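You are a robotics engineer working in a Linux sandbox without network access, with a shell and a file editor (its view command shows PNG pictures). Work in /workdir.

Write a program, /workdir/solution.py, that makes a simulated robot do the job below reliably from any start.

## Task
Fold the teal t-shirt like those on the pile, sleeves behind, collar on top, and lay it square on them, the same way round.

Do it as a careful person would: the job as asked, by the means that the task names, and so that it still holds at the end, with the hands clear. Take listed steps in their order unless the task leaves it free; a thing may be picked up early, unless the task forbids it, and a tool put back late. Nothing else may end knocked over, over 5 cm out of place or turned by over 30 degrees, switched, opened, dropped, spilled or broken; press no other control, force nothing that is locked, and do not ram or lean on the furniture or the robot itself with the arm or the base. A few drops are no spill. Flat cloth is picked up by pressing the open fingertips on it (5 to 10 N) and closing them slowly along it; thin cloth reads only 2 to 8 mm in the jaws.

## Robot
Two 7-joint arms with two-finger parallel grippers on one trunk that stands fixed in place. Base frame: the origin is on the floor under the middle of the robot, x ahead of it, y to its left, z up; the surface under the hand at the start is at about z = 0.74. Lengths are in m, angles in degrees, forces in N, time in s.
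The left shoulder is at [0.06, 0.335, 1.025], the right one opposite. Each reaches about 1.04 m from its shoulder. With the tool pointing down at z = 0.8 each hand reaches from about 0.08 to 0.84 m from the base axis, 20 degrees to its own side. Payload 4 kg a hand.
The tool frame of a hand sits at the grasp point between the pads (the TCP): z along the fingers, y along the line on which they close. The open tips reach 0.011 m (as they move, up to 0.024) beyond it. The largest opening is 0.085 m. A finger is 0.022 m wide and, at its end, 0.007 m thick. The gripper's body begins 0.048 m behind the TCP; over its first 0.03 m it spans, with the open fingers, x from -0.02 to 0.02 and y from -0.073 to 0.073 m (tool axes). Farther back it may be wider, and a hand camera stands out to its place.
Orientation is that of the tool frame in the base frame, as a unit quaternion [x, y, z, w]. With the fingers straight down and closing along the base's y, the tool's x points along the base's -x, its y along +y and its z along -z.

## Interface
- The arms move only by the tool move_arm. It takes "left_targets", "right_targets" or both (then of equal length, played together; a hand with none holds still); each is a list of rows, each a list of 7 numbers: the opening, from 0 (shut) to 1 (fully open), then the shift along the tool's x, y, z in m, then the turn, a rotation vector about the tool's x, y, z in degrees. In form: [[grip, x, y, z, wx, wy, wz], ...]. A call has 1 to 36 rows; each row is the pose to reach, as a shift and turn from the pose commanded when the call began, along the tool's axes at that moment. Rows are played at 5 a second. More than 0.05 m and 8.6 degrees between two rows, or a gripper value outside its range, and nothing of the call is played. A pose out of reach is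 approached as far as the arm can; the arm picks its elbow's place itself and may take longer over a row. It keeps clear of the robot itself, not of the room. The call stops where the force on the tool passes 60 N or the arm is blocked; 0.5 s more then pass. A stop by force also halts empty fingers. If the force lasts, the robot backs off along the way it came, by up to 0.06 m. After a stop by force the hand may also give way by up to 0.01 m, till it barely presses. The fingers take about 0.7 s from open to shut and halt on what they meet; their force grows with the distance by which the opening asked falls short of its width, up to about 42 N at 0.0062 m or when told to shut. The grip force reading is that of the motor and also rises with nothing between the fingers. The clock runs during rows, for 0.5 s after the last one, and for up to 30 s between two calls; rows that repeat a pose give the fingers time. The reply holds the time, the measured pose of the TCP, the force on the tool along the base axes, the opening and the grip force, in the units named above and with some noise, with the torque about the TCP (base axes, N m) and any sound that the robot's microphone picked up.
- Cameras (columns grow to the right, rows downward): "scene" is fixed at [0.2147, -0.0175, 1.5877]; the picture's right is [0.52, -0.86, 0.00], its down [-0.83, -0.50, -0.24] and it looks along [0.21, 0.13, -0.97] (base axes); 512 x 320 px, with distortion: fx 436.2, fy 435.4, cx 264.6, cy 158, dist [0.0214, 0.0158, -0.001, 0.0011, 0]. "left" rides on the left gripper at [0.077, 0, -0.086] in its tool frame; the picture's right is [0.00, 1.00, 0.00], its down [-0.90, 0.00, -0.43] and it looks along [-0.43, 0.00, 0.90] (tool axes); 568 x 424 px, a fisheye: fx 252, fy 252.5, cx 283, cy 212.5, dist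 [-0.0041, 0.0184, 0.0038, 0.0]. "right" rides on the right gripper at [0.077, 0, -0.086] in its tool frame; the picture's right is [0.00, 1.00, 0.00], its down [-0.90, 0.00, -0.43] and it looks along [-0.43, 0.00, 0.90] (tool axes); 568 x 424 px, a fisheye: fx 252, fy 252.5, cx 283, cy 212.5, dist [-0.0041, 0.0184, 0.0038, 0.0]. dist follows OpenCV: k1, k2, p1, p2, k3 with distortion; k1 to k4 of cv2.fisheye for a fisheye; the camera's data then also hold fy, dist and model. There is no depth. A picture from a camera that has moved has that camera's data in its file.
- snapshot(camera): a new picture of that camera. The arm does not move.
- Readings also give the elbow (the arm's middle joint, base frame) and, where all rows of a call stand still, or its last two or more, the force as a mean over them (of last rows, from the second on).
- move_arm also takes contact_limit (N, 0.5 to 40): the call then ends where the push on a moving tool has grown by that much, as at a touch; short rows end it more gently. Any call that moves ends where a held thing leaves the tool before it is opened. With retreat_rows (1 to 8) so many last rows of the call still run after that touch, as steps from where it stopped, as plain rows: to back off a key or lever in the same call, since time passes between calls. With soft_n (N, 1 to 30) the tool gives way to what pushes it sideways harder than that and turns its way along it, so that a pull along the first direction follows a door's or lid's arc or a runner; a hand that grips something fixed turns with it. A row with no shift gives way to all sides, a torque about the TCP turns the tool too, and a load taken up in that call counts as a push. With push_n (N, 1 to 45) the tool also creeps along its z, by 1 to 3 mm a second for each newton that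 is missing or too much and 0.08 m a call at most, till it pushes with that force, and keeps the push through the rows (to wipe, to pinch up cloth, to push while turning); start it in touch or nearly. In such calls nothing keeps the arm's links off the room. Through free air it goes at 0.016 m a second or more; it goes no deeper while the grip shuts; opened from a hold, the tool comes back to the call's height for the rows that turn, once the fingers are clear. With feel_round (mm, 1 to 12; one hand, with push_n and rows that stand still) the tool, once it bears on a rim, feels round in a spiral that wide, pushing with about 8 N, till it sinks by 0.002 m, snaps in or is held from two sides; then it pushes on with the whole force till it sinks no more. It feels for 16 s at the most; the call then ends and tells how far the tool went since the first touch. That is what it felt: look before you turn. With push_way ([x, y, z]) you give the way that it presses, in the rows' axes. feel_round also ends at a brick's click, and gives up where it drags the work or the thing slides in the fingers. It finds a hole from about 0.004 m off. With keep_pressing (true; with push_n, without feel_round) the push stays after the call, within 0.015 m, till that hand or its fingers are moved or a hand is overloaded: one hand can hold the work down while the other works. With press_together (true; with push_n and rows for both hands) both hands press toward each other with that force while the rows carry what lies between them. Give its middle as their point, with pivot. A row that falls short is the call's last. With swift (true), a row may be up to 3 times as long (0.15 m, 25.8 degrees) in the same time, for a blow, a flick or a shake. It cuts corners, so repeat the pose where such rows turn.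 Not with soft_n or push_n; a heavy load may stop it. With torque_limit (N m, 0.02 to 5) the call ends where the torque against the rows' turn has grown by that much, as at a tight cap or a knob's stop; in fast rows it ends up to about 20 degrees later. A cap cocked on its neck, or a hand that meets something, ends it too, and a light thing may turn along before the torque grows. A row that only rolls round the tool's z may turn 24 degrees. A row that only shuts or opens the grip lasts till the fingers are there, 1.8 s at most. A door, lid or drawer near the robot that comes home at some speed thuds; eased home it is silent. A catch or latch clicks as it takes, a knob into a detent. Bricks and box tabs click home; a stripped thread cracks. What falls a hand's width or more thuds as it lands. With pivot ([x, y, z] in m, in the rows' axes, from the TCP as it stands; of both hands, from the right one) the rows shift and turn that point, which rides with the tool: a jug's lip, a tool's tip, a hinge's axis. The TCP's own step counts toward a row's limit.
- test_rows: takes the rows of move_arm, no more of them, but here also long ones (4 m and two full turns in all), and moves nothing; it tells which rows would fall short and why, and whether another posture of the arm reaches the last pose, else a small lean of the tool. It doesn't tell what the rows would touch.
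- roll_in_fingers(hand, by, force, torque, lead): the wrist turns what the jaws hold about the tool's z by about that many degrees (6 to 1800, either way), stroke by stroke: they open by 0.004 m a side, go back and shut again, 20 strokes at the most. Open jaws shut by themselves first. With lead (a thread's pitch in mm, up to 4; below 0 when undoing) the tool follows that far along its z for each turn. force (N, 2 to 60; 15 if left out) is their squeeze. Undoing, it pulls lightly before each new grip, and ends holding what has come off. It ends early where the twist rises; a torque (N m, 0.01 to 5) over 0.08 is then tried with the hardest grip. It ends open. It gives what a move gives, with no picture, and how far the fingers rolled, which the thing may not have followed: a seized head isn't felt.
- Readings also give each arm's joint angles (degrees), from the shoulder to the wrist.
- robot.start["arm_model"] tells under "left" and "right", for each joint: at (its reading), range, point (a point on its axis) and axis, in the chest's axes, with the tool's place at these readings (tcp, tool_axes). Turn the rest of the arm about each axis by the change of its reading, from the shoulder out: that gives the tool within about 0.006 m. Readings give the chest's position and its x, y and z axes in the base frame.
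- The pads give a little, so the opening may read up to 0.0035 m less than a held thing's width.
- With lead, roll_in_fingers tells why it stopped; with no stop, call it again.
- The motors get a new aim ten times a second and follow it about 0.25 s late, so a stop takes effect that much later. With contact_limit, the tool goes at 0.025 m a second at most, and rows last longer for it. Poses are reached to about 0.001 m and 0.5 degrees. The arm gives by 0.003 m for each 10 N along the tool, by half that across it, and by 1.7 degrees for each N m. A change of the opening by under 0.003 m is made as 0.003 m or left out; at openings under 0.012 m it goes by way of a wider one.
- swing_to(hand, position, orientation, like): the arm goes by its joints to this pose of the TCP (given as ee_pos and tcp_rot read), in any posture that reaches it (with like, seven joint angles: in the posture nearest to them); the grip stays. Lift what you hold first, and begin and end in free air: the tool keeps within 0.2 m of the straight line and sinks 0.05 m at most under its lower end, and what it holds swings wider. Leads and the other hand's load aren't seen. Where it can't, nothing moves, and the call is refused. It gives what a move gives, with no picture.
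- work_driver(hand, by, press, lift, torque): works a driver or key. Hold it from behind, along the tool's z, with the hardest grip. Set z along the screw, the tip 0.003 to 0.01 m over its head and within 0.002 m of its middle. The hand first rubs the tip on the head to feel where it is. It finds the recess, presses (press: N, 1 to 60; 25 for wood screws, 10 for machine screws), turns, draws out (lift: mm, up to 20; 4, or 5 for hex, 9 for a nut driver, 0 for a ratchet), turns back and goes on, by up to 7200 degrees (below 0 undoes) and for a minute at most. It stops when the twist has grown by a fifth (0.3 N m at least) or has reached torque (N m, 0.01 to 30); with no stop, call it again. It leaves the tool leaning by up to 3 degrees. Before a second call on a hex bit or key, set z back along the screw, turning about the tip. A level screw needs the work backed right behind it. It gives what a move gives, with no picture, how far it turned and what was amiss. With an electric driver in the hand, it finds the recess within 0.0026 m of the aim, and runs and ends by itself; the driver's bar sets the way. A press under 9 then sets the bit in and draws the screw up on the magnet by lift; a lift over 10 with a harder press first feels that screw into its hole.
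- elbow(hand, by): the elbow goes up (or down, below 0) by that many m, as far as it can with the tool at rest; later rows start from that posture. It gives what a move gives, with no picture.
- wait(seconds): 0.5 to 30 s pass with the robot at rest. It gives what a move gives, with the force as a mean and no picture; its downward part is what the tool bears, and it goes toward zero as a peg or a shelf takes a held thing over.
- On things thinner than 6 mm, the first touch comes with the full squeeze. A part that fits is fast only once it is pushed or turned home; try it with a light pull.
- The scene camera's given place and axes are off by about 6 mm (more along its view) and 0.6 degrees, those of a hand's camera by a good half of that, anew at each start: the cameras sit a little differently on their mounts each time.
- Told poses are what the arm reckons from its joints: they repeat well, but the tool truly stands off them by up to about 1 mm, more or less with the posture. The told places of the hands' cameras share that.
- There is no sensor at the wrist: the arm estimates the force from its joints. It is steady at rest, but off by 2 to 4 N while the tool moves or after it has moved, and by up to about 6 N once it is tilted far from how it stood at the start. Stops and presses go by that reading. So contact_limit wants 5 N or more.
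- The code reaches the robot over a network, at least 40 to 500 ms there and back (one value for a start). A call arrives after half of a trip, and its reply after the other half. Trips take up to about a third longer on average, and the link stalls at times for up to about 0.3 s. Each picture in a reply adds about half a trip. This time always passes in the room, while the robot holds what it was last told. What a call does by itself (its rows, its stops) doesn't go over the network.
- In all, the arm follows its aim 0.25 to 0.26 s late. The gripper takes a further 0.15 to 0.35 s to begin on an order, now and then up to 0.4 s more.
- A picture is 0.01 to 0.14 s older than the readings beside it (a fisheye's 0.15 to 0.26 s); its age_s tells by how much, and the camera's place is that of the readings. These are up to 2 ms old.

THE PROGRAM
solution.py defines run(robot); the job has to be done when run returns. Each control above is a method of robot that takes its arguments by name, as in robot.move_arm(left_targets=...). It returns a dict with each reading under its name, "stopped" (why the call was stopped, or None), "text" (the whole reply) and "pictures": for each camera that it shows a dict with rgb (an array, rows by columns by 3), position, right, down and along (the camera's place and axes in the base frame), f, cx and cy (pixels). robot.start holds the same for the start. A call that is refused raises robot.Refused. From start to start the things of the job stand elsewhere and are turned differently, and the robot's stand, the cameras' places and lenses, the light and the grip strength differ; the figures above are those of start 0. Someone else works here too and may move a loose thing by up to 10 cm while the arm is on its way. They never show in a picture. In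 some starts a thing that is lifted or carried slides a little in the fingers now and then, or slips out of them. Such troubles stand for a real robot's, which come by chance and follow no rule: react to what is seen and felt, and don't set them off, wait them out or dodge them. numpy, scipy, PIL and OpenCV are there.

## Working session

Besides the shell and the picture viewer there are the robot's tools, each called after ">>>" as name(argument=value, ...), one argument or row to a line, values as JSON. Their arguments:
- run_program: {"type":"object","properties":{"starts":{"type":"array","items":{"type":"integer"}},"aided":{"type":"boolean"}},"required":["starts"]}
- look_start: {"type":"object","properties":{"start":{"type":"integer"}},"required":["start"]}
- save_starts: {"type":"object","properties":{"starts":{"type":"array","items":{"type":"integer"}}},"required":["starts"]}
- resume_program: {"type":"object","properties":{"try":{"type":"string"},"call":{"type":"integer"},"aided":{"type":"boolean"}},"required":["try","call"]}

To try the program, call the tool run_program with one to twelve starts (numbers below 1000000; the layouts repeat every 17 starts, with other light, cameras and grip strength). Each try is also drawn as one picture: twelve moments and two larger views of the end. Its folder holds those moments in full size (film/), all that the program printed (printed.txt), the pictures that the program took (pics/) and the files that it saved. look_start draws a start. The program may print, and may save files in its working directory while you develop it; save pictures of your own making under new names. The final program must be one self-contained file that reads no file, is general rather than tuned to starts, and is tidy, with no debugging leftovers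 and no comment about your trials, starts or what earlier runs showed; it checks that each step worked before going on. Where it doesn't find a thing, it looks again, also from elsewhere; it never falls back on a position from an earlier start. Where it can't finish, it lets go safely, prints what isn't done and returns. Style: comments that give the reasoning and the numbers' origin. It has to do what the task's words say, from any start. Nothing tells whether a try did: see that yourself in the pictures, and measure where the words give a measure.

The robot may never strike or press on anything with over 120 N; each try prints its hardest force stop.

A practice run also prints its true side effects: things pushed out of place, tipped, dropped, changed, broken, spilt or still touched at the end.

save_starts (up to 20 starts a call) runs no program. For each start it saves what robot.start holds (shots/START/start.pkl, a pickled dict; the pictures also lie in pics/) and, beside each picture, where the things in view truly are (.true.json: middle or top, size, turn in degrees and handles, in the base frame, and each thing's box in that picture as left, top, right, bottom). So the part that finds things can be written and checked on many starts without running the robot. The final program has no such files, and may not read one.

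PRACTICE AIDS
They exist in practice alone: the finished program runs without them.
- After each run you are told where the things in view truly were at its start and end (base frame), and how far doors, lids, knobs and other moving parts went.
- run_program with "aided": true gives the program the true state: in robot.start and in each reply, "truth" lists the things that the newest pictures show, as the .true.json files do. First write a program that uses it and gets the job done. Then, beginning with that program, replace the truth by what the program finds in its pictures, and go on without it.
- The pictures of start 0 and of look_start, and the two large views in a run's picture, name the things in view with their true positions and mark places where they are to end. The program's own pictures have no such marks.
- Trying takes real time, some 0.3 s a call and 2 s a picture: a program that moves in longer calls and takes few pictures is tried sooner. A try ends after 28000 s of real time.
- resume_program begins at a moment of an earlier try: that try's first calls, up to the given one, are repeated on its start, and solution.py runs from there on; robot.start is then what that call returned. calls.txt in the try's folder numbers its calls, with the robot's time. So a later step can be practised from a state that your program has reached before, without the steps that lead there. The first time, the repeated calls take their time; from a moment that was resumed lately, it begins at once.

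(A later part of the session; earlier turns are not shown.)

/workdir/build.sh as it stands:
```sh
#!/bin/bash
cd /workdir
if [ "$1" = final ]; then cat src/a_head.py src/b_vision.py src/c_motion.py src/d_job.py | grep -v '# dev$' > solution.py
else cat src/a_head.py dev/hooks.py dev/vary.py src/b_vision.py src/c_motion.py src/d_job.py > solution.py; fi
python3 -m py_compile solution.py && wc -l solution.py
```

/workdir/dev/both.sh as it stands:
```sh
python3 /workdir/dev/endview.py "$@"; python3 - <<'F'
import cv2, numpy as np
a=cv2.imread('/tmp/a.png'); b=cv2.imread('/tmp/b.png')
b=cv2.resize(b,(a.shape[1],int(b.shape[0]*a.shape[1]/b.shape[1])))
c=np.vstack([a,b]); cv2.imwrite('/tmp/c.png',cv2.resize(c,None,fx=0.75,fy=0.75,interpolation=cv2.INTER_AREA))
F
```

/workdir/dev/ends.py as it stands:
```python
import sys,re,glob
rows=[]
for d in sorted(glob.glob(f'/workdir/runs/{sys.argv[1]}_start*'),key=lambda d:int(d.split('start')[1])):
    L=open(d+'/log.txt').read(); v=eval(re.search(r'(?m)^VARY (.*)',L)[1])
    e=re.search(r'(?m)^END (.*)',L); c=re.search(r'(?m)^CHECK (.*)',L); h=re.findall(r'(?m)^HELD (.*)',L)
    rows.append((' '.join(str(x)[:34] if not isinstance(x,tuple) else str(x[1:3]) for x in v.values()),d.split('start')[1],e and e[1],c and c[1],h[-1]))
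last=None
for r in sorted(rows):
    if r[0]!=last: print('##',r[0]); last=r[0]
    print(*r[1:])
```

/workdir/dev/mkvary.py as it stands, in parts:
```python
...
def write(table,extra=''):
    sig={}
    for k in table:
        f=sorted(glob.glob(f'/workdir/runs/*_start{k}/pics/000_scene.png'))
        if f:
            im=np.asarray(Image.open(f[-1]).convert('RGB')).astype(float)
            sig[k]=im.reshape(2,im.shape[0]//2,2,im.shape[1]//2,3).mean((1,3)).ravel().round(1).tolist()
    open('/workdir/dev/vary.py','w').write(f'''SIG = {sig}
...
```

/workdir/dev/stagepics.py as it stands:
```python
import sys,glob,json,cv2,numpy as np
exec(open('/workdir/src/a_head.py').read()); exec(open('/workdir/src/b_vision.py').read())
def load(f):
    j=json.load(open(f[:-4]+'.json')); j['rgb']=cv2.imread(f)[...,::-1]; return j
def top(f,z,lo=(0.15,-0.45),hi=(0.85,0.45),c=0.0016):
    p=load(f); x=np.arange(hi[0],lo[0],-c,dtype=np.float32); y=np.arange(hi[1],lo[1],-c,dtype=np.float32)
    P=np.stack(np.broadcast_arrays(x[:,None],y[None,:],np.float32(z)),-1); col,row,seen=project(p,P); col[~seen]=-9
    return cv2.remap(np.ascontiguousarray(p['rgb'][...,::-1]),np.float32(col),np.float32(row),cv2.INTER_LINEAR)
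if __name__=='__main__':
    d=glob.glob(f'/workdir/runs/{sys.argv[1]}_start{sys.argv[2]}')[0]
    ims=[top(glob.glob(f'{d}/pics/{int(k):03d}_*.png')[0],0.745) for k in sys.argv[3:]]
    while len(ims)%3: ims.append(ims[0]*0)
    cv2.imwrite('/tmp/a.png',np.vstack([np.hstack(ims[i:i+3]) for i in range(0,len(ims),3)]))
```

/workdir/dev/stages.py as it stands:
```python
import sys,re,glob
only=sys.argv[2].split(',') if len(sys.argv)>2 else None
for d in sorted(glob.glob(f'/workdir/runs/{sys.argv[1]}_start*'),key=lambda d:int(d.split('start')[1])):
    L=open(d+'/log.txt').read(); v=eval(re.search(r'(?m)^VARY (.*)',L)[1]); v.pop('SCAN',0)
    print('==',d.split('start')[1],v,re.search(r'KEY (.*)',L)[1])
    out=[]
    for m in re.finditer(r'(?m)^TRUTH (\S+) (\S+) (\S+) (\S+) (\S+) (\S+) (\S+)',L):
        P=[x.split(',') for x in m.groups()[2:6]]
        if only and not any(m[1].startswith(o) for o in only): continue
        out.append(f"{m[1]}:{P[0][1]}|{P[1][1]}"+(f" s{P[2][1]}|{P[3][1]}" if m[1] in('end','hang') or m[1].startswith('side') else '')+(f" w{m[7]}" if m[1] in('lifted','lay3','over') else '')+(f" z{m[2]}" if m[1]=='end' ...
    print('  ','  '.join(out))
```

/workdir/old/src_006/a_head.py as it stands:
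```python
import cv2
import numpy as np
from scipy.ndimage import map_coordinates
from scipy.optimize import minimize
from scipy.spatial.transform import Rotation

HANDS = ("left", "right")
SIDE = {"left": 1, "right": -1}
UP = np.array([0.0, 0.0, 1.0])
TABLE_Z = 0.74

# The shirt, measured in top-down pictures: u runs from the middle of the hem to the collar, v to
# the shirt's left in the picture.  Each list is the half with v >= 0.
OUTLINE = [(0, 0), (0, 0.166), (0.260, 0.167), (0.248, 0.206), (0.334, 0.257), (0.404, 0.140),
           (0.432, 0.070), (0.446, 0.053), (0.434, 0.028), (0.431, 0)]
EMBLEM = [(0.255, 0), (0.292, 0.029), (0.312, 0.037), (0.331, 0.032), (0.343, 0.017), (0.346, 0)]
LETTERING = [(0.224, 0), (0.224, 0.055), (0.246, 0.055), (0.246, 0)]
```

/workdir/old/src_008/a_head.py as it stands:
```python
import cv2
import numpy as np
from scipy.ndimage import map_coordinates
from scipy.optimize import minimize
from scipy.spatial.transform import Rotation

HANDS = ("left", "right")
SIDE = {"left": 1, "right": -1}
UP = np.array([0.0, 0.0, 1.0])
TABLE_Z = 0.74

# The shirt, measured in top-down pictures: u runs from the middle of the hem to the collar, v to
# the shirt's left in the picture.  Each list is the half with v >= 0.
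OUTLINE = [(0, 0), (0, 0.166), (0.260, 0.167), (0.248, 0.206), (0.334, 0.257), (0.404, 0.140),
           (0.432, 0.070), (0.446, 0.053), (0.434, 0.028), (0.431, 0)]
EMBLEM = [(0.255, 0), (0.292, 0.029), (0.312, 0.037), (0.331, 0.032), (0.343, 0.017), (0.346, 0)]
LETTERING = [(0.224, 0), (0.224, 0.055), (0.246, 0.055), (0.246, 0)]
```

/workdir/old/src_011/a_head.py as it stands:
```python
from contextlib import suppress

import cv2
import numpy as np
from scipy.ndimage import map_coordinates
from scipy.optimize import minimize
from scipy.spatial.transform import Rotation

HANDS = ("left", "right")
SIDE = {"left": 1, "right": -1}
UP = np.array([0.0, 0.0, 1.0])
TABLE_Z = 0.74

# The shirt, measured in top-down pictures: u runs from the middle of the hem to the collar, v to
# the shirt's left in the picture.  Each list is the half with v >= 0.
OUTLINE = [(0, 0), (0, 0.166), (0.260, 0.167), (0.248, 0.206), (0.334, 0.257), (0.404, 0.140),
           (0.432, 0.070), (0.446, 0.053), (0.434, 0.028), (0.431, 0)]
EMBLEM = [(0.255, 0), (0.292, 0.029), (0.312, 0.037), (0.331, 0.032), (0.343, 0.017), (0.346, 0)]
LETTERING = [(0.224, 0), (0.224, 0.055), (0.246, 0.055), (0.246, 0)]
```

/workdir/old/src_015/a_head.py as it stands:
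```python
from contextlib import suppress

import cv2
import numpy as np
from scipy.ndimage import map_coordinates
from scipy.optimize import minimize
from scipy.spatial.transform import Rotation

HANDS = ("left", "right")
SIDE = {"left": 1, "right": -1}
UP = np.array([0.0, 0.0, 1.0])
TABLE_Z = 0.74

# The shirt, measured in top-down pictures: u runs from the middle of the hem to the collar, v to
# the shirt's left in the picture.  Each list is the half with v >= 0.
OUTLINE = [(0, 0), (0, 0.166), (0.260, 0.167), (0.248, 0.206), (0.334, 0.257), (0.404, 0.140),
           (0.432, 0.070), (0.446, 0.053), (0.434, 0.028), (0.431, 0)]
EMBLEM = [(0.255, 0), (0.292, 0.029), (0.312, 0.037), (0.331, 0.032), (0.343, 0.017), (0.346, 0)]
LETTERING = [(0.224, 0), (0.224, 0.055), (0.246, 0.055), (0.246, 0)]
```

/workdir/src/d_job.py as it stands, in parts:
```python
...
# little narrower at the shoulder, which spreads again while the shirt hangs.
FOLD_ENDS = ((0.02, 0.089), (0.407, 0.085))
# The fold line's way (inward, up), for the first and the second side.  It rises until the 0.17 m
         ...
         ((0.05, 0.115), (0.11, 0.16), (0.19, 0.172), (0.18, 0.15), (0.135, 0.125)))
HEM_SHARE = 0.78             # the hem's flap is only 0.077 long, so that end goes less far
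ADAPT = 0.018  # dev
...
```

```bash
cd /workdir && sed -i "s#f=sorted(glob.glob(f'/workdir/runs/\*_start{k}/pics/000_scene.png'))#f=sorted(glob.glob(f'/workdir/runs/*_start{k}/pics/000_scene.png'))+glob.glob(f'/workdir/shots/{k}/pics/000_scene.png')#" dev/mkvary.py && cd dev && python3 - <<'F'
import mkvary
T={k:{'HEM_SHARE':0.78} for k in (22,39,56,17,30,32,33,65,57)}
T.update({k:{'HEM_SHARE':0.68} for k in (73,90,107)})
mkvary.write(T)
F
cd .. && ./build.sh && head -c 400 dev/vary.py
```

```text
826 solution.py
SIG = {22: [115.6, 115.7, 99.3, 117.3, 119.6, 102.5, 128.1, 127.8, 109.5, 103.9, 106.7, 92.4], 39: [120.6, 110.8, 83.3, 132.4, 120.4, 92.3, 101.8, 97.0, 74.3, 120.9, 116.2, 89.0], 56: [105.8, 100.4, 79.1, 123.9, 115.1, 92.0, 82.5, 82.0, 64.9, 116.2, 113.5, 90.3], 17: [130.9, 125.3, 99.7, 84.9, 73.4, 56.2, 105.0, 109.4, 86.4, 74.4, 73.2, 58.7], 30: [115.4, 108.2, 86.4, 126.9, 118.0, 93.7, 117.4, 11
```

>>> run_program(
  starts=[22,39,56,73,90,107,17,30,32,33,65,57],
  aided=true,
)

```text
start 22: the program ran to its end; ended at 128 s after 62 calls; force stops 0; side effects: none; picture: runs/017_start22/film.png
truly, at the start (base frame, m): teal t-shirt middle [0.476, 0.061, 0.742], its own corners (two of the hem, then the upper outer ends) [[0.22, 0.188, 0.742], [0.275, -0.141, 0.742], [0.629, -0.169, 0.742], [0.548, 0.329, 0.743]], the middle of its top edge [0.676, 0.094, 0.742], 100% lying open; folded teal t-shirt middle [0.423, -0.407, 0.771], turned -114.0 degrees; folded teal t-shirt middle [0.432, -0.403, 0.75], turned -116.0 degrees
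truly, at the end (base frame, m): teal t-shirt middle [0.418, -0.407, 0.798], its own corners (two of the hem, then the upper outer ends) [[0.511, -0.424, 0.801], [0.492, -0.471, 0.792], [0.469, -0.385, 0.794], [0.434, -0.479, 0.807]], the middle of its top edge [0.516, -0.452, 0.783], 25% lying open; folded teal t-shirt middle [0.423, -0.407, 0.771], turned -114.0 degrees; folded teal t-shirt middle [0.432, -0.403, 0.75], turned -116.0 degrees; duster middle [0.36, -0.709, 0.761], its own corners [[0.444, -0.645, 0.746], [0.436, -0.734, 0.741], [0.361, -0.795, 0.741], [0.356, -0.646, 0.768]], 24% lying open
Done: the shirt lies folded on the pile.

start 39: the program ran to its end; ended at 152 s after 62 calls; force stops 0; side effects: none; picture: runs/017_start39/film.png
truly, at the start (base frame, m): teal t-shirt middle [0.476, 0.061, 0.742], its own corners (two of the hem, then the upper outer ends) [[0.22, 0.187, 0.742], [0.275, -0.141, 0.742], [0.629, -0.169, 0.742], [0.548, 0.329, 0.743]], the middle of its top edge [0.676, 0.094, 0.742], 100% lying open; folded teal t-shirt middle [0.423, -0.408, 0.771], turned -114.0 degrees; folded teal t-shirt middle [0.432, -0.403, 0.75], turned -116.0 degrees
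truly, at the end (base frame, m): teal t-shirt middle [0.42, -0.407, 0.797], its own corners (two of the hem, then the upper outer ends) [[0.537, -0.413, 0.792], [0.51, -0.452, 0.789], [0.472, -0.401, 0.789], [0.42, -0.481, 0.801]], the middle of its top edge [0.517, -0.457, 0.789], 26% lying open; folded teal t-shirt middle [0.432, -0.403, 0.75], turned -116.0 degrees; folded teal t-shirt middle [0.423, -0.407, 0.771], turned -114.0 degrees; duster middle [0.36, -0.709, 0.761], its own corners [[0.443, -0.645, 0.746], [0.435, -0.734, 0.741], [0.361, -0.795, 0.741], [0.356, -0.646, 0.768]], 24% lying open
Done: the shirt lies folded on the pile.

start 56: the program ran to its end; ended at 132 s after 62 calls; force stops 0; side effects: none; picture: runs/017_start56/film.png
truly, at the start (base frame, m): teal t-shirt middle [0.476, 0.061, 0.742], its own corners (two of the hem, then the upper outer ends) [[0.22, 0.188, 0.742], [0.275, -0.141, 0.742], [0.629, -0.169, 0.742], [0.548, 0.329, 0.743]], the middle of its top edge [0.676, 0.094, 0.742], 100% lying open; folded teal t-shirt middle [0.423, -0.407, 0.771], turned -114.0 degrees; folded teal t-shirt middle [0.432, -0.403, 0.75], turned -116.0 degrees
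truly, at the end (base frame, m): teal t-shirt middle [0.421, -0.404, 0.799], its own corners (two of the hem, then the upper outer ends) [[0.497, -0.413, 0.8], [0.505, -0.461, 0.79], [0.461, -0.415, 0.801], [0.443, -0.479, 0.804]], the middle of its top edge [0.519, -0.447, 0.783], 25% lying open; folded teal t-shirt middle [0.432, -0.403, 0.75], turned -116.0 degrees; folded teal t-shirt middle [0.423, -0.407, 0.771], turned -114.0 degrees; duster middle [0.36, -0.709, 0.761], its own corners [[0.444, -0.645, 0.746], [0.436, -0.734, 0.741], [0.361, -0.795, 0.741], [0.356, -0.646, 0.768]], 24% lying open
Done: the shirt lies folded on the pile.

start 73: the program ran to its end; ended at 156 s after 62 calls; force stops 0; side effects: none; picture: runs/017_start73/film.png
truly, at the start (base frame, m): teal t-shirt middle [0.476, 0.061, 0.742], its own corners (two of the hem, then the upper outer ends) [[0.22, 0.187, 0.742], [0.275, -0.141, 0.742], [0.629, -0.169, 0.742], [0.548, 0.329, 0.743]], the middle of its top edge [0.676, 0.094, 0.742], 100% lying open; folded teal t-shirt middle [0.423, -0.408, 0.771], turned -114.0 degrees; folded teal t-shirt middle [0.432, -0.403, 0.75], turned -116.0 degrees
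truly, at the end (base frame, m): teal t-shirt middle [0.42, -0.408, 0.797], its own corners (two of the hem, then the upper outer ends) [[0.501, -0.423, 0.784], [0.489, -0.477, 0.784], [0.466, -0.423, 0.799], [0.439, -0.481, 0.809]], the middle of its top edge [0.522, -0.456, 0.783], 26% lying open; folded teal t-shirt middle [0.423, -0.407, 0.771], turned -114.0 degrees; folded teal t-shirt middle [0.432, -0.403, 0.75], turned -116.0 degrees; duster middle [0.36, -0.709, 0.761], its own corners [[0.443, -0.645, 0.746], [0.435, -0.734, 0.741], [0.361, -0.795, 0.741], [0.356, -0.646, 0.768]], 24% lying open
Done: the shirt lies folded on the pile.

start 90: the program ran to its end; ended at 135 s after 62 calls; force stops 0; side effects: none; picture: runs/017_start90/film.png
truly, at the start (base frame, m): teal t-shirt middle [0.476, 0.061, 0.742], its own corners (two of the hem, then the upper outer ends) [[0.22, 0.188, 0.742], [0.275, -0.141, 0.742], [0.629, -0.169, 0.742], [0.548, 0.329, 0.743]], the middle of its top edge [0.676, 0.094, 0.742], 100% lying open; folded teal t-shirt middle [0.423, -0.407, 0.771], turned -114.0 degrees; folded teal t-shirt middle [0.432, -0.403, 0.75], turned -116.0 degrees
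truly, at the end (base frame, m): teal t-shirt middle [0.42, -0.404, 0.797], its own corners (two of the hem, then the upper outer ends) [[0.501, -0.42, 0.803], [0.494, -0.469, 0.788], [0.473, -0.402, 0.793], [0.441, -0.468, 0.806]], the middle of its top edge [0.519, -0.448, 0.783], 27% lying open; folded teal t-shirt middle [0.432, -0.403, 0.75], turned -116.0 degrees; folded teal t-shirt middle [0.423, -0.407, 0.771], turned -114.0 degrees; duster middle [0.36, -0.709, 0.761], its own corners [[0.444, -0.645, 0.746], [0.436, -0.734, 0.741], [0.361, -0.795, 0.741], [0.356, -0.646, 0.768]], 24% lying open
Done: the shirt lies folded on the pile.

start 107: the program ran to its end; ended at 126 s after 62 calls; force stops 0; side effects: none; picture: runs/017_start107/film.png
truly, at the start (base frame, m): teal t-shirt middle [0.476, 0.061, 0.742], its own corners (two of the hem, then the upper outer ends) [[0.22, 0.187, 0.742], [0.275, -0.141, 0.742], [0.629, -0.169, 0.742], [0.548, 0.329, 0.743]], the middle of its top edge [0.676, 0.094, 0.742], 100% lying open; folded teal t-shirt middle [0.423, -0.408, 0.771], turned -114.0 degrees; folded teal t-shirt middle [0.432, -0.403, 0.75], turned -116.0 degrees
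truly, at the end (base frame, m): teal t-shirt middle [0.419, -0.406, 0.798], its own corners (two of the hem, then the upper outer ends) [[0.5, -0.432, 0.797], [0.501, -0.462, 0.794], [0.465, -0.418, 0.795], [0.426, -0.48, 0.803]], the middle of its top edge [0.517, -0.447, 0.785], 25% lying open; folded teal t-shirt middle [0.423, -0.408, 0.771], turned -114.0 degrees; folded teal t-shirt middle [0.432, -0.403, 0.75], turned -116.0 degrees; duster middle [0.36, -0.709, 0.761], its own corners [[0.443, -0.645, 0.746], [0.435, -0.734, 0.741], [0.361, -0.795, 0.741], [0.356, -0.646, 0.768]], 24% lying open
Done: the shirt lies folded on the pile.

start 17: the program ran to its end; ended at 126 s after 62 calls; force stops 0; side effects: none; picture: runs/017_start17/film.png
truly, at the start (base frame, m): teal t-shirt middle [0.493, -0.006, 0.742], its own corners (two of the hem, then the upper outer ends) [[0.247, 0.138, 0.742], [0.278, -0.193, 0.742], [0.63, -0.247, 0.743], [0.584, 0.255, 0.743]], the middle of its top edge [0.695, 0.012, 0.742], 100% lying open; folded teal t-shirt middle [0.411, -0.357, 0.771], turned -62.0 degrees; folded teal t-shirt middle [0.418, -0.352, 0.75], turned -65.0 degrees
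truly, at the end (base frame, m): teal t-shirt middle [0.402, -0.358, 0.797], its own corners (two of the hem, then the upper outer ends) [[0.471, -0.293, 0.788], [0.502, -0.348, 0.792], [0.423, -0.33, 0.787], [0.463, -0.393, 0.8]], the middle of its top edge [0.502, -0.309, 0.783], 26% lying open; folded teal t-shirt middle [0.418, -0.352, 0.75], turned -65.0 degrees; folded teal t-shirt middle [0.411, -0.357, 0.771], turned -62.0 degrees
Done: the shirt lies folded on the pile.

start 30: the program ran to its end; ended at 141 s after 62 calls; force stops 0; side effects: none; picture: runs/017_start30/film.png
truly, at the start (base frame, m): teal t-shirt middle [0.531, 0.103, 0.742], its own corners (two of the hem, then the upper outer ends) [[0.281, 0.24, 0.742], [0.322, -0.091, 0.742], [0.676, -0.133, 0.743], [0.613, 0.367, 0.743]], the middle of its top edge [0.732, 0.128, 0.742], 100% lying open; folded teal t-shirt middle [0.457, -0.33, 0.771], turned -59.0 degrees; folded teal t-shirt middle [0.463, -0.325, 0.75], turned -62.0 degrees
truly, at the end (base frame, m): teal t-shirt middle [0.451, -0.329, 0.795], its own corners (two of the hem, then the upper outer ends) [[0.5, -0.213, 0.783], [0.558, -0.35, 0.785], [0.461, -0.254, 0.809], [0.525, -0.333, 0.796]], the middle of its top edge [0.546, -0.268, 0.783], 28% lying open; folded teal t-shirt middle [0.457, -0.33, 0.771], turned -59.0 degrees; folded teal t-shirt middle [0.463, -0.325, 0.75], turned -62.0 degrees; duster middle [0.41, -0.659, 0.761], its own corners [[0.494, -0.595, 0.746], [0.486, -0.684, 0.741], [0.411, -0.745, 0.741], [0.406, -0.596, 0.768]], 24% lying open
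Done: the shirt lies folded on the pile.

start 32: the program ran to its end; ended at 132 s after 62 calls; force stops 0; side effects: none; picture: runs/017_start32/film.png
truly, at the start (base frame, m): teal t-shirt middle [0.523, -0.046, 0.742], its own corners (two of the hem, then the upper outer ends) [[0.275, 0.094, 0.742], [0.311, -0.237, 0.742], [0.665, -0.284, 0.743], [0.609, 0.217, 0.743]], the middle of its top edge [0.725, -0.024, 0.742], 100% lying open; folded teal t-shirt middle [0.444, -0.349, 0.771], turned -91.0 degrees; folded teal t-shirt middle [0.454, -0.347, 0.75], turned -93.0 degrees
truly, at the end (base frame, m): teal t-shirt middle [0.438, -0.342, 0.8], its own corners (two of the hem, then the upper outer ends) [[0.531, -0.312, 0.793], [0.524, -0.381, 0.789], [0.483, -0.29, 0.806], [0.476, -0.372, 0.808]], the middle of its top edge [0.547, -0.343, 0.783], 25% lying open; folded teal t-shirt middle [0.454, -0.347, 0.75], turned -93.0 degrees; folded teal t-shirt middle [0.444, -0.349, 0.771], turned -91.0 degrees
Done: the shirt lies folded on the pile.

start 33: the program ran to its end; ended at 152 s after 62 calls; force stops 0; side effects: none; picture: runs/017_start33/film.png
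truly, at the start (base frame, m): teal t-shirt middle [0.504, 0.066, 0.742], its own corners (two of the hem, then the upper outer ends) [[0.269, 0.228, 0.742], [0.276, -0.105, 0.742], [0.624, -0.183, 0.743], [0.613, 0.321, 0.743]], the middle of its top edge [0.707, 0.071, 0.742], 100% lying open; folded teal t-shirt middle [0.389, -0.361, 0.771], turned -92.0 degrees; folded teal t-shirt middle [0.399, -0.361, 0.75], turned -95.0 degrees
truly, at the end (base frame, m): teal t-shirt middle [0.384, -0.36, 0.799], its own corners (two of the hem, then the upper outer ends) [[0.456, -0.364, 0.794], [0.464, -0.39, 0.798], [0.426, -0.301, 0.801], [0.424, -0.357, 0.795]], the middle of its top edge [0.497, -0.37, 0.791], 25% lying open; folded teal t-shirt middle [0.399, -0.361, 0.75], turned -95.0 degrees; folded teal t-shirt middle [0.389, -0.361, 0.771], turned -92.0 degrees
Done: the shirt lies folded on the pile.

start 65: the program ran to its end; ended at 146 s after 62 calls; force stops 0; side effects: none; picture: runs/017_start65/film.png
truly, at the start (base frame, m): teal t-shirt middle [0.5, 0.013, 0.742], its own corners (two of the hem, then the upper outer ends) [[0.277, 0.191, 0.742], [0.261, -0.142, 0.742], [0.602, -0.245, 0.743], [0.627, 0.259, 0.743]], the middle of its top edge [0.703, 0.003, 0.742], 100% lying open; folded teal t-shirt middle [0.449, -0.392, 0.771], turned -59.0 degrees; folded teal t-shirt middle [0.455, -0.387, 0.75], turned -62.0 degrees
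truly, at the end (base frame, m): teal t-shirt middle [0.443, -0.394, 0.798], its own corners (two of the hem, then the upper outer ends) [[0.503, -0.35, 0.788], [0.514, -0.365, 0.804], [0.465, -0.322, 0.807], [0.476, -0.375, 0.789]], the middle of its top edge [0.54, -0.35, 0.783], 26% lying open; folded teal t-shirt middle [0.449, -0.392, 0.771], turned -59.0 degrees; folded teal t-shirt middle [0.455, -0.387, 0.75], turned -62.0 degrees; duster middle [0.36, -0.709, 0.761], its own corners [[0.444, -0.645, 0.746], [0.436, -0.734, 0.741], [0.361, -0.795, 0.741], [0.356, -0.646, 0.768]], 24% lying open
Done: the shirt lies folded on the pile.

start 57: the program ran to its end; ended at 126 s after 62 calls; force stops 0; side effects: none; picture: runs/017_start57/film.png
truly, at the start (base frame, m): teal t-shirt middle [0.504, -0.009, 0.742], its own corners (two of the hem, then the upper outer ends) [[0.279, 0.165, 0.742], [0.267, -0.167, 0.742], [0.61, -0.265, 0.743], [0.628, 0.239, 0.743]], the middle of its top edge [0.707, -0.016, 0.742], 100% lying open; folded teal t-shirt middle [0.474, -0.461, 0.771], turned -71.0 degrees; folded teal t-shirt middle [0.483, -0.451, 0.75], turned -73.0 degrees
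truly, at the end (base frame, m): teal t-shirt middle [0.478, -0.46, 0.797], its own corners (two of the hem, then the upper outer ends) [[0.562, -0.392, 0.787], [0.598, -0.49, 0.784], [0.511, -0.44, 0.796], [0.536, -0.503, 0.808]], the middle of its top edge [0.58, -0.424, 0.787], 26% lying open; folded teal t-shirt middle [0.474, -0.461, 0.771], turned -71.0 degrees; folded teal t-shirt middle [0.483, -0.451, 0.75], turned -73.0 degrees; duster middle [0.36, -0.709, 0.761], its own corners [[0.443, -0.645, 0.746], [0.435, -0.734, 0.741], [0.361, -0.795, 0.741], [0.356, -0.646, 0.768]], 24% lying open
Done: the shirt lies folded on the pile.
```

```bash
cd /workdir; python3 dev/ends.py 017; python3 dev/stages.py 017 | cut -c1-200; for k in 22 39 56 73 90 107 17 30 32 33 65 57; do echo $k $(grep -h RIPPLE runs/017_start$k/log.txt); done; bash dev/both.sh 017 22 39 56 73 90 107 17 30 32 33 65 57
```

```text
## 0.68
107 c -4,0 neck 102,3 corners -99,-77 104,-76 98,83 -93,82 hem 9 -18 top 0.818 aim -3,2 0.8 0.006 (0.772, 0.744) 0.0 [0.0079, 0.0079]
73 c -3,-1 neck 110,-4 corners -96,-82 105,-83 109,85 -99,78 hem 18 -36 top 0.817 aim 1,2 0.3 0.008 (0.763, 0.744) 0.0 [0.0065, 0.0081]
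90 c -4,2 neck 104,2 corners -101,-87 104,-86 99,90 -94,82 hem 20 -28 top 0.815 aim -2,5 0.3 0.0088 (0.714, 0.775) 0.0 [0.007, 0.0077]
## 0.78
17 c -8,3 neck 103,0 corners -104,84 -103,-75 103,-79 99,89 hem 28 -35 top 0.817 aim -3,2 -0.2 0.0081 (0.816, 0.792) 0.0 [0.0068, 0.008]
22 c -5,-2 neck 103,-3 corners -98,-88 110,-74 104,83 -101,71 hem 20 -30 top 0.82 aim -1,1 0.4 0.004 (0.675, 0.789) 0.0 [0.0075, 0.0073]
30 c -5,4 neck 108,7 corners -99,79 -102,-79 105,-83 97,103 hem 78 -69 top 0.817 aim -3,3 0.5 0.0085 (0.61, 0.807) 0.0 [0.0076, 0.0076]
32 c -6,7 neck 103,8 corners -97,85 -91,-83 100,-76 107,88 hem 39 -31 top 0.825 aim 1,3 1.0 0.0069 (0.743, 0.787) 0.0 [0.0073, 0.0073]
33 c -5,1 neck 108,-5 corners -96,-79 110,-76 113,72 -92,88 hem -1 -26 top 0.826 aim 2,-1 -0.2 0.0113 (0.802, 0.785) 0.0 [0.0068, 0.008]
39 c -3,0 neck 106,-7 corners -95,-86 104,-86 98,87 -101,74 hem 42 -5 top 0.817 aim -3,4 -0.0 0.0125 (0.685, 0.761) 0.0 [0.0072, 0.0065]
56 c -3,2 neck 104,3 corners -95,-82 107,-78 103,89 -100,77 hem 25 -16 top 0.822 aim 0,2 0.9 0.0109 (0.669, 0.743) 0.0 [0.0064, 0.007]
57 c 4,0 neck 112,0 corners -94,75 -92,-75 113,-80 107,88 hem 37 -68 top 0.816 aim 3,0 0.6 0.0096 (0.778, 0.794) 0.0 [0.0079, 0.0072]
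65 c -6,1 neck 100,-11 corners -93,88 -108,-74 93,-97 100,82 hem 8 -10 top 0.822 aim 1,4 0.6 0.0153 (0.795, 0.778) 0.0 [0.0068, 0.0076]
== 17 {'HEM_SHARE': 0.78} 17
   side-1:164|-29 s68|252  side1:33|-40 s74|-62  over:18|-36 w6.8/8.0
== 22 {'HEM_SHARE': 0.78} 22
   side-1:162|-32 s28|249  side1:40|-48 s32|-67  over:16|-26 w7.3/7.3
== 30 {'HEM_SHARE': 0.78} 30
   side1:37|-166 s-249|-65  side-1:54|-30 s68|-72  over:51|-50 w7.1/7.6
== 32 {'HEM_SHARE': 0.78} 32
   side1:16|-163 s-251|-72  side-1:25|-25 s51|-75  over:20|-26 w7.3/6.6
== 33 {'HEM_SHARE': 0.78} 33
   side1:18|-161 s-250|-73  side-1:23|-33 s65|-71  over:12|-21 w6.8/8.0
== 39 {'HEM_SHARE': 0.78} 39
   side-1:152|-27 s51|246  side1:26|-41 s46|-69  over:34|-8 w7.2/6.5
== 56 {'HEM_SHARE': 0.78} 56
   side-1:164|-26 s68|249  side1:22|-21 s75|-72  over:8|-13 w6.4/7.0
== 57 {'HEM_SHARE': 0.78} 57
   side-1:163|-28 s61|245  side1:31|-32 s65|-67  over:25|-42 w7.6/6.8
== 65 {'HEM_SHARE': 0.78} 65
   side1:22|-170 s-253|-73  side-1:21|-22 s63|-75  over:14|-13 w6.8/7.2
== 73 {'HEM_SHARE': 0.68} 73
   side-1:167|-24 s65|249  side1:30|-33 s70|-65  over:18|-36 w5.9/7.7
== 90 {'HEM_SHARE': 0.68} 90
   side-1:150|-22 s66|246  side1:25|-39 s66|-67  over:15|-17 w7.7/7.0
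== 107 {'HEM_SHARE': 0.68} 107
   side-1:169|-29 s66|253  side1:18|-25 s72|-70  over:16|-19 w7.9/7.9
22 RIPPLE 0.0 RIPPLE 0.001
39 RIPPLE 0.0 RIPPLE 0.01
56 RIPPLE 0.002 RIPPLE 0.007
73 RIPPLE 0.0 RIPPLE 0.0
90 RIPPLE 0.0 RIPPLE 0.011
107 RIPPLE 0.001 RIPPLE 0.001
17 RIPPLE 0.0 RIPPLE 0.0
30 RIPPLE 0.0 RIPPLE 0.0
32 RIPPLE 0.0 RIPPLE 0.003
33 RIPPLE 0.0 RIPPLE 0.003
65 RIPPLE 0.0 RIPPLE 0.0
57 RIPPLE 0.001 RIPPLE 0.0
```

View /tmp/c.png

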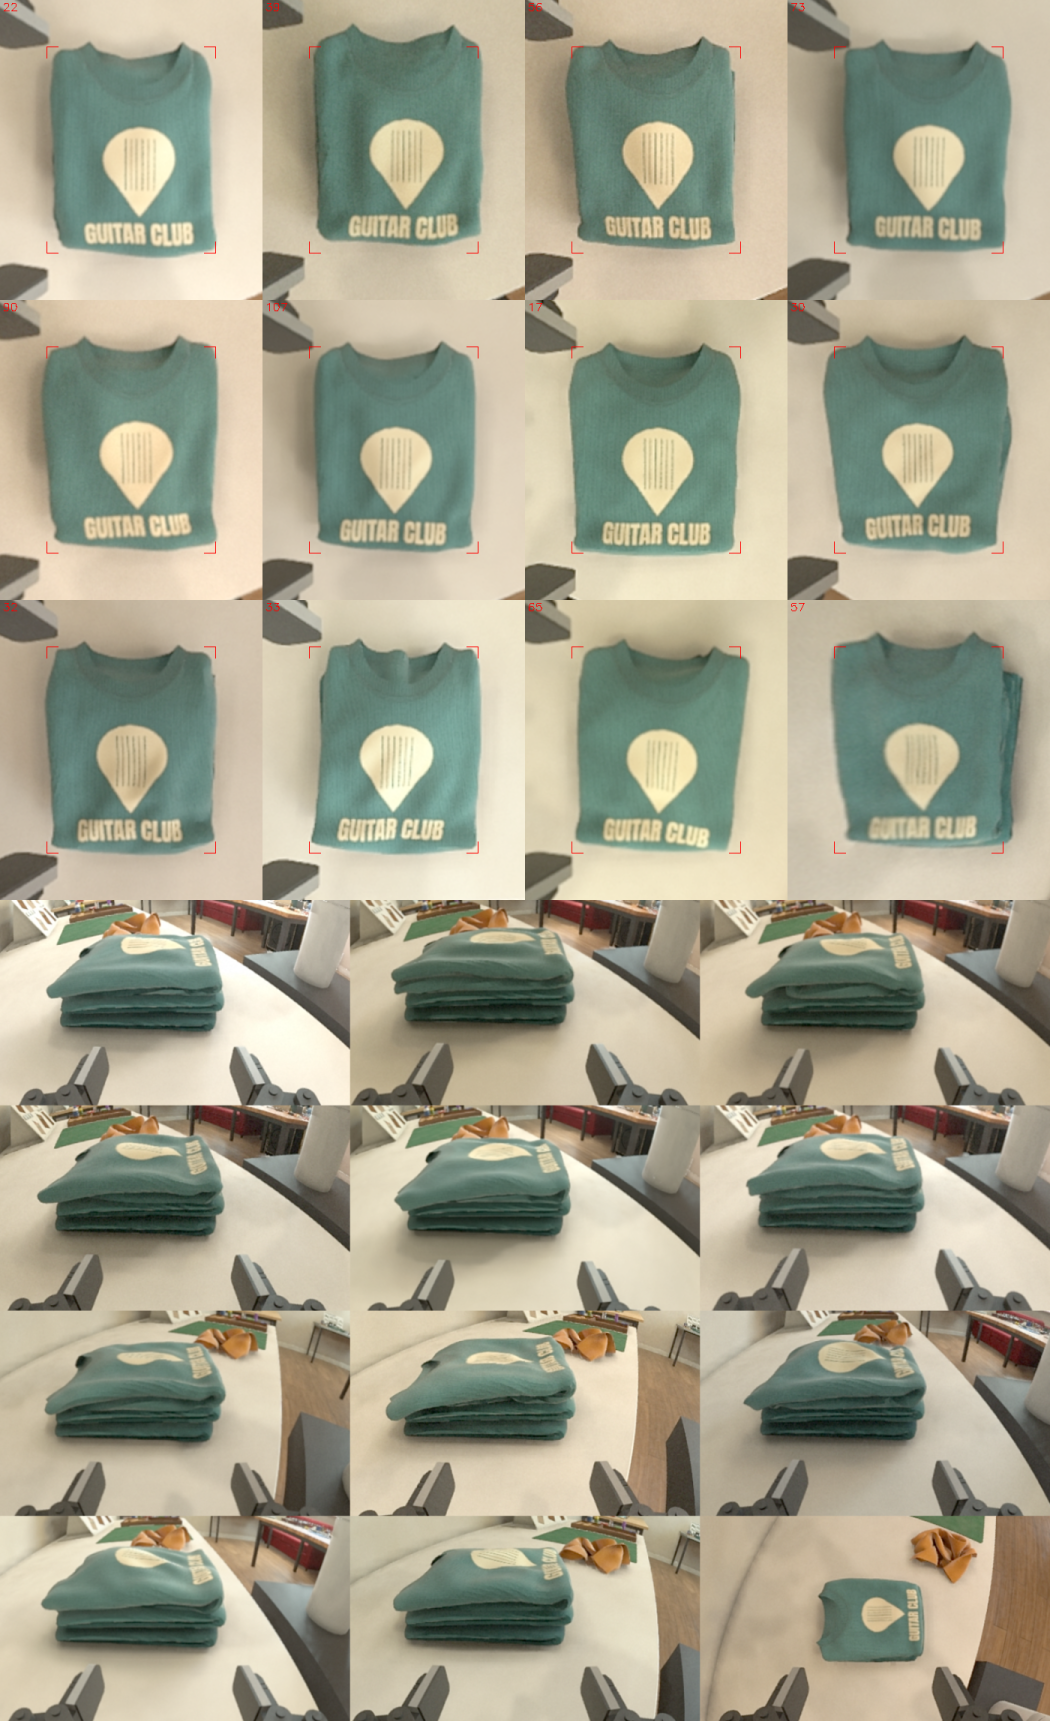

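```bash
cd /workdir && grep -v '^  t=' runs/017_start30/log.txt | cut -c1-200; ls runs/017_start30/pics/*.png | xargs -n1 basename | tr '\n' ' '; python3 dev/stagepics.py 017 30 6 32 51 7 33 52
```

```text
VARY {'HEM_SHARE': 0.78}
KEY 30
shirt (0.0, 0.0) [0.3049 0.0729] 7.2039 0.9114 0.7526
rough [ 0.4565 -0.3245] 31.4816 (0.837, 0.77)
pile [ 0.4552 -0.3282] 30.939 0.7815 (0.908, 0.798)
RIPPLE 0.0
plan 1 ['left', 'right'] drag 0.0 [0, 30] None
HOVER 0.0059 (0.745, 0.496) (0.69, 0.487)
PINCH [(0.0053, 5.6), (0.0032, 44.1)]
HELD [0.0032, 0.0032]
HELD [0.0032, 0.0032]
shirt (0.0, 0.0) [0.3009 0.1026] 6.7968 0.9263 0.7562
EDGES [0.091 0.09  0.088 0.087 0.087] [0.167 0.167 0.167 0.242 0.156]
TRUTH side1 0.762 -3,37,2 0,-166,2 346,-249,2 333,-65,1 85.3/85.3
OUTSIDE 0.0
RIPPLE 0.0
plan -1 ['right', 'left'] drag 0.0 [0, 2] None
HOVER 0.0169 (0.618, 0.588) (0.502, 0.594)
PINCH [(0.0027, 43.7), (0.0036, 44.1)]
HELD [0.0027, 0.0032]
HELD [0.0027, 0.0032]
shirt (0.0, 0.0) [0.2997 0.0795] 5.9375 0.859 0.7571
EDGES [0.096 0.089 0.085 0.083 0.087] [0.093 0.093 0.088 0.085 0.084]
TRUTH side-1 0.765 -5,54,2 2,-30,2 344,68,6 337,-72,1 84.8/85.3
OUTSIDE 0.0
HOVER 0.0018 (0.767, 0.72) (0.754, 0.726)
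PINCH [(0.008, 15.1), (0.008, 12.9)]
HELD [0.008, 0.008]
   lean left 29.0 0.0
   lean right 29.0 0.0
   lean left 29.0 0.0
   lean right 29.0 0.0
HELD [0.0076, 0.008]
   lean left 29.0 0.0
   lean right 29.0 0.0
HELD [0.0071, 0.0076]
pile again [ 0.4511 -0.3299] 32.1322 0.0053 (0.883, 0.771) (0.848, 0.769)
TARGET [ 0.4531 -0.329 ] 31.5356
   lean left 29.0 0.0
   lean right 29.0 0.0
   lean left 29.0 0.0
   lean right 29.0 0.0
   lean left 29.0 0.0
   lean right 29.0 0.0
   lean left 29.0 0.0
   lean right 29.0 0.0
TRUTH over 1.043 -18,51,-206 -14,-50,-192 16,58,-125 11,-45,-143 7.1/7.6
HELD [0.0076, 0.0076]
   lean left 29.0 0.0
   lean right 29.0 0.0
END c -5,4 neck 108,7 corners -99,79 -102,-79 105,-83 97,103 hem 78 -69 top 0.817 aim -3,3 0.5
CHECK 0.0085 (0.61, 0.807) 0.0
000_left.png 000_right.png 000_scene.png 006_left.png 007_right.png 009_right.png 014_right.png 019_left.png 020_right.png 031_left.png 032_right.png 033_right.png 037_left.png 038_right.png 050_left.png 051_right.png 052_right.png 057_left.png 058_right.png 067_left.png 068_right.png 069_right.png 074_left.png 075_left.png 077_right.png 078_left.png 
```

View /tmp/a.png

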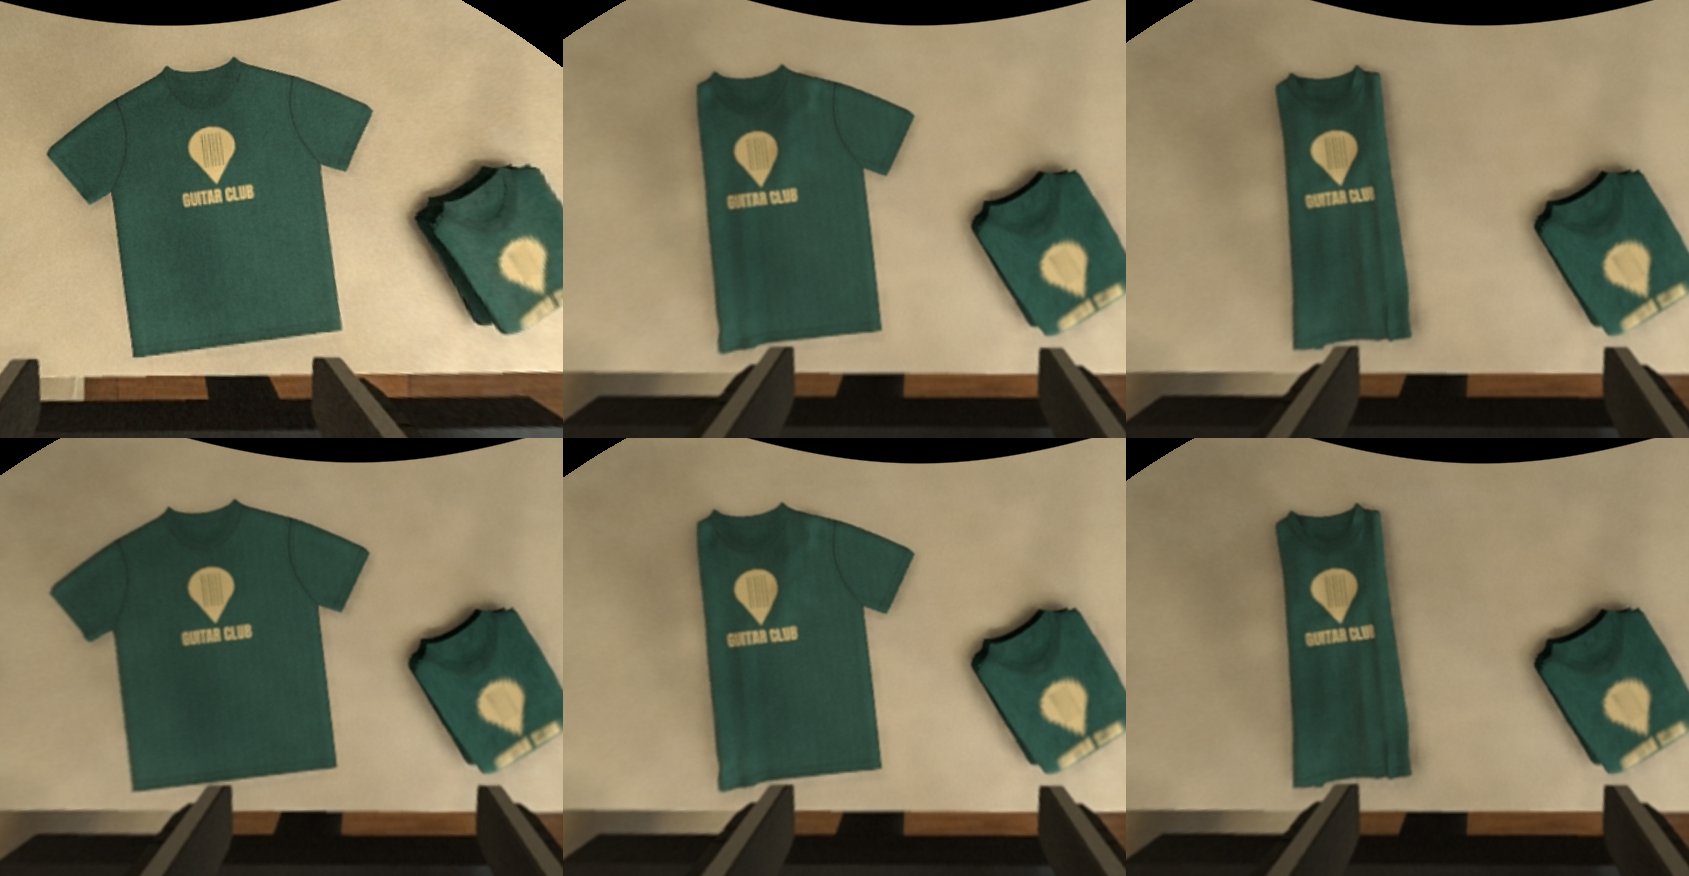

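```bash
cd /workdir && grep -n "0.0945\|0.088\|0.1145\|0.11" dev/endview.py | head; sed -i 's/^FOLD_ENDS = ((0.02, 0.089), (0.407, 0.085))/FOLD_ENDS = ((0.02, 0.084), (0.407, 0.085))/; s/^HEM_SHARE = 0.78 /HEM_SHARE = 0.68 /' src/d_job.py && cd dev && python3 -c "import mkvary; mkvary.write({})" && cd .. && ./build.sh && grep -n "^FOLD_ENDS\|^HEM_SHARE" solution.py
```

```text
23:        im=box(framed(pics(run,'right')[-1],cx,cy,yaw,0.795),0.11,0.09); cv2.putText(im,k,(3,14),0,0.5,(255,0,0)); ims.append(im)
826 solution.py
437:FOLD_ENDS = ((0.02, 0.084), (0.407, 0.085))
444:HEM_SHARE = 0.68             # the hem's flap is only 0.077 long, so that end goes less far
```

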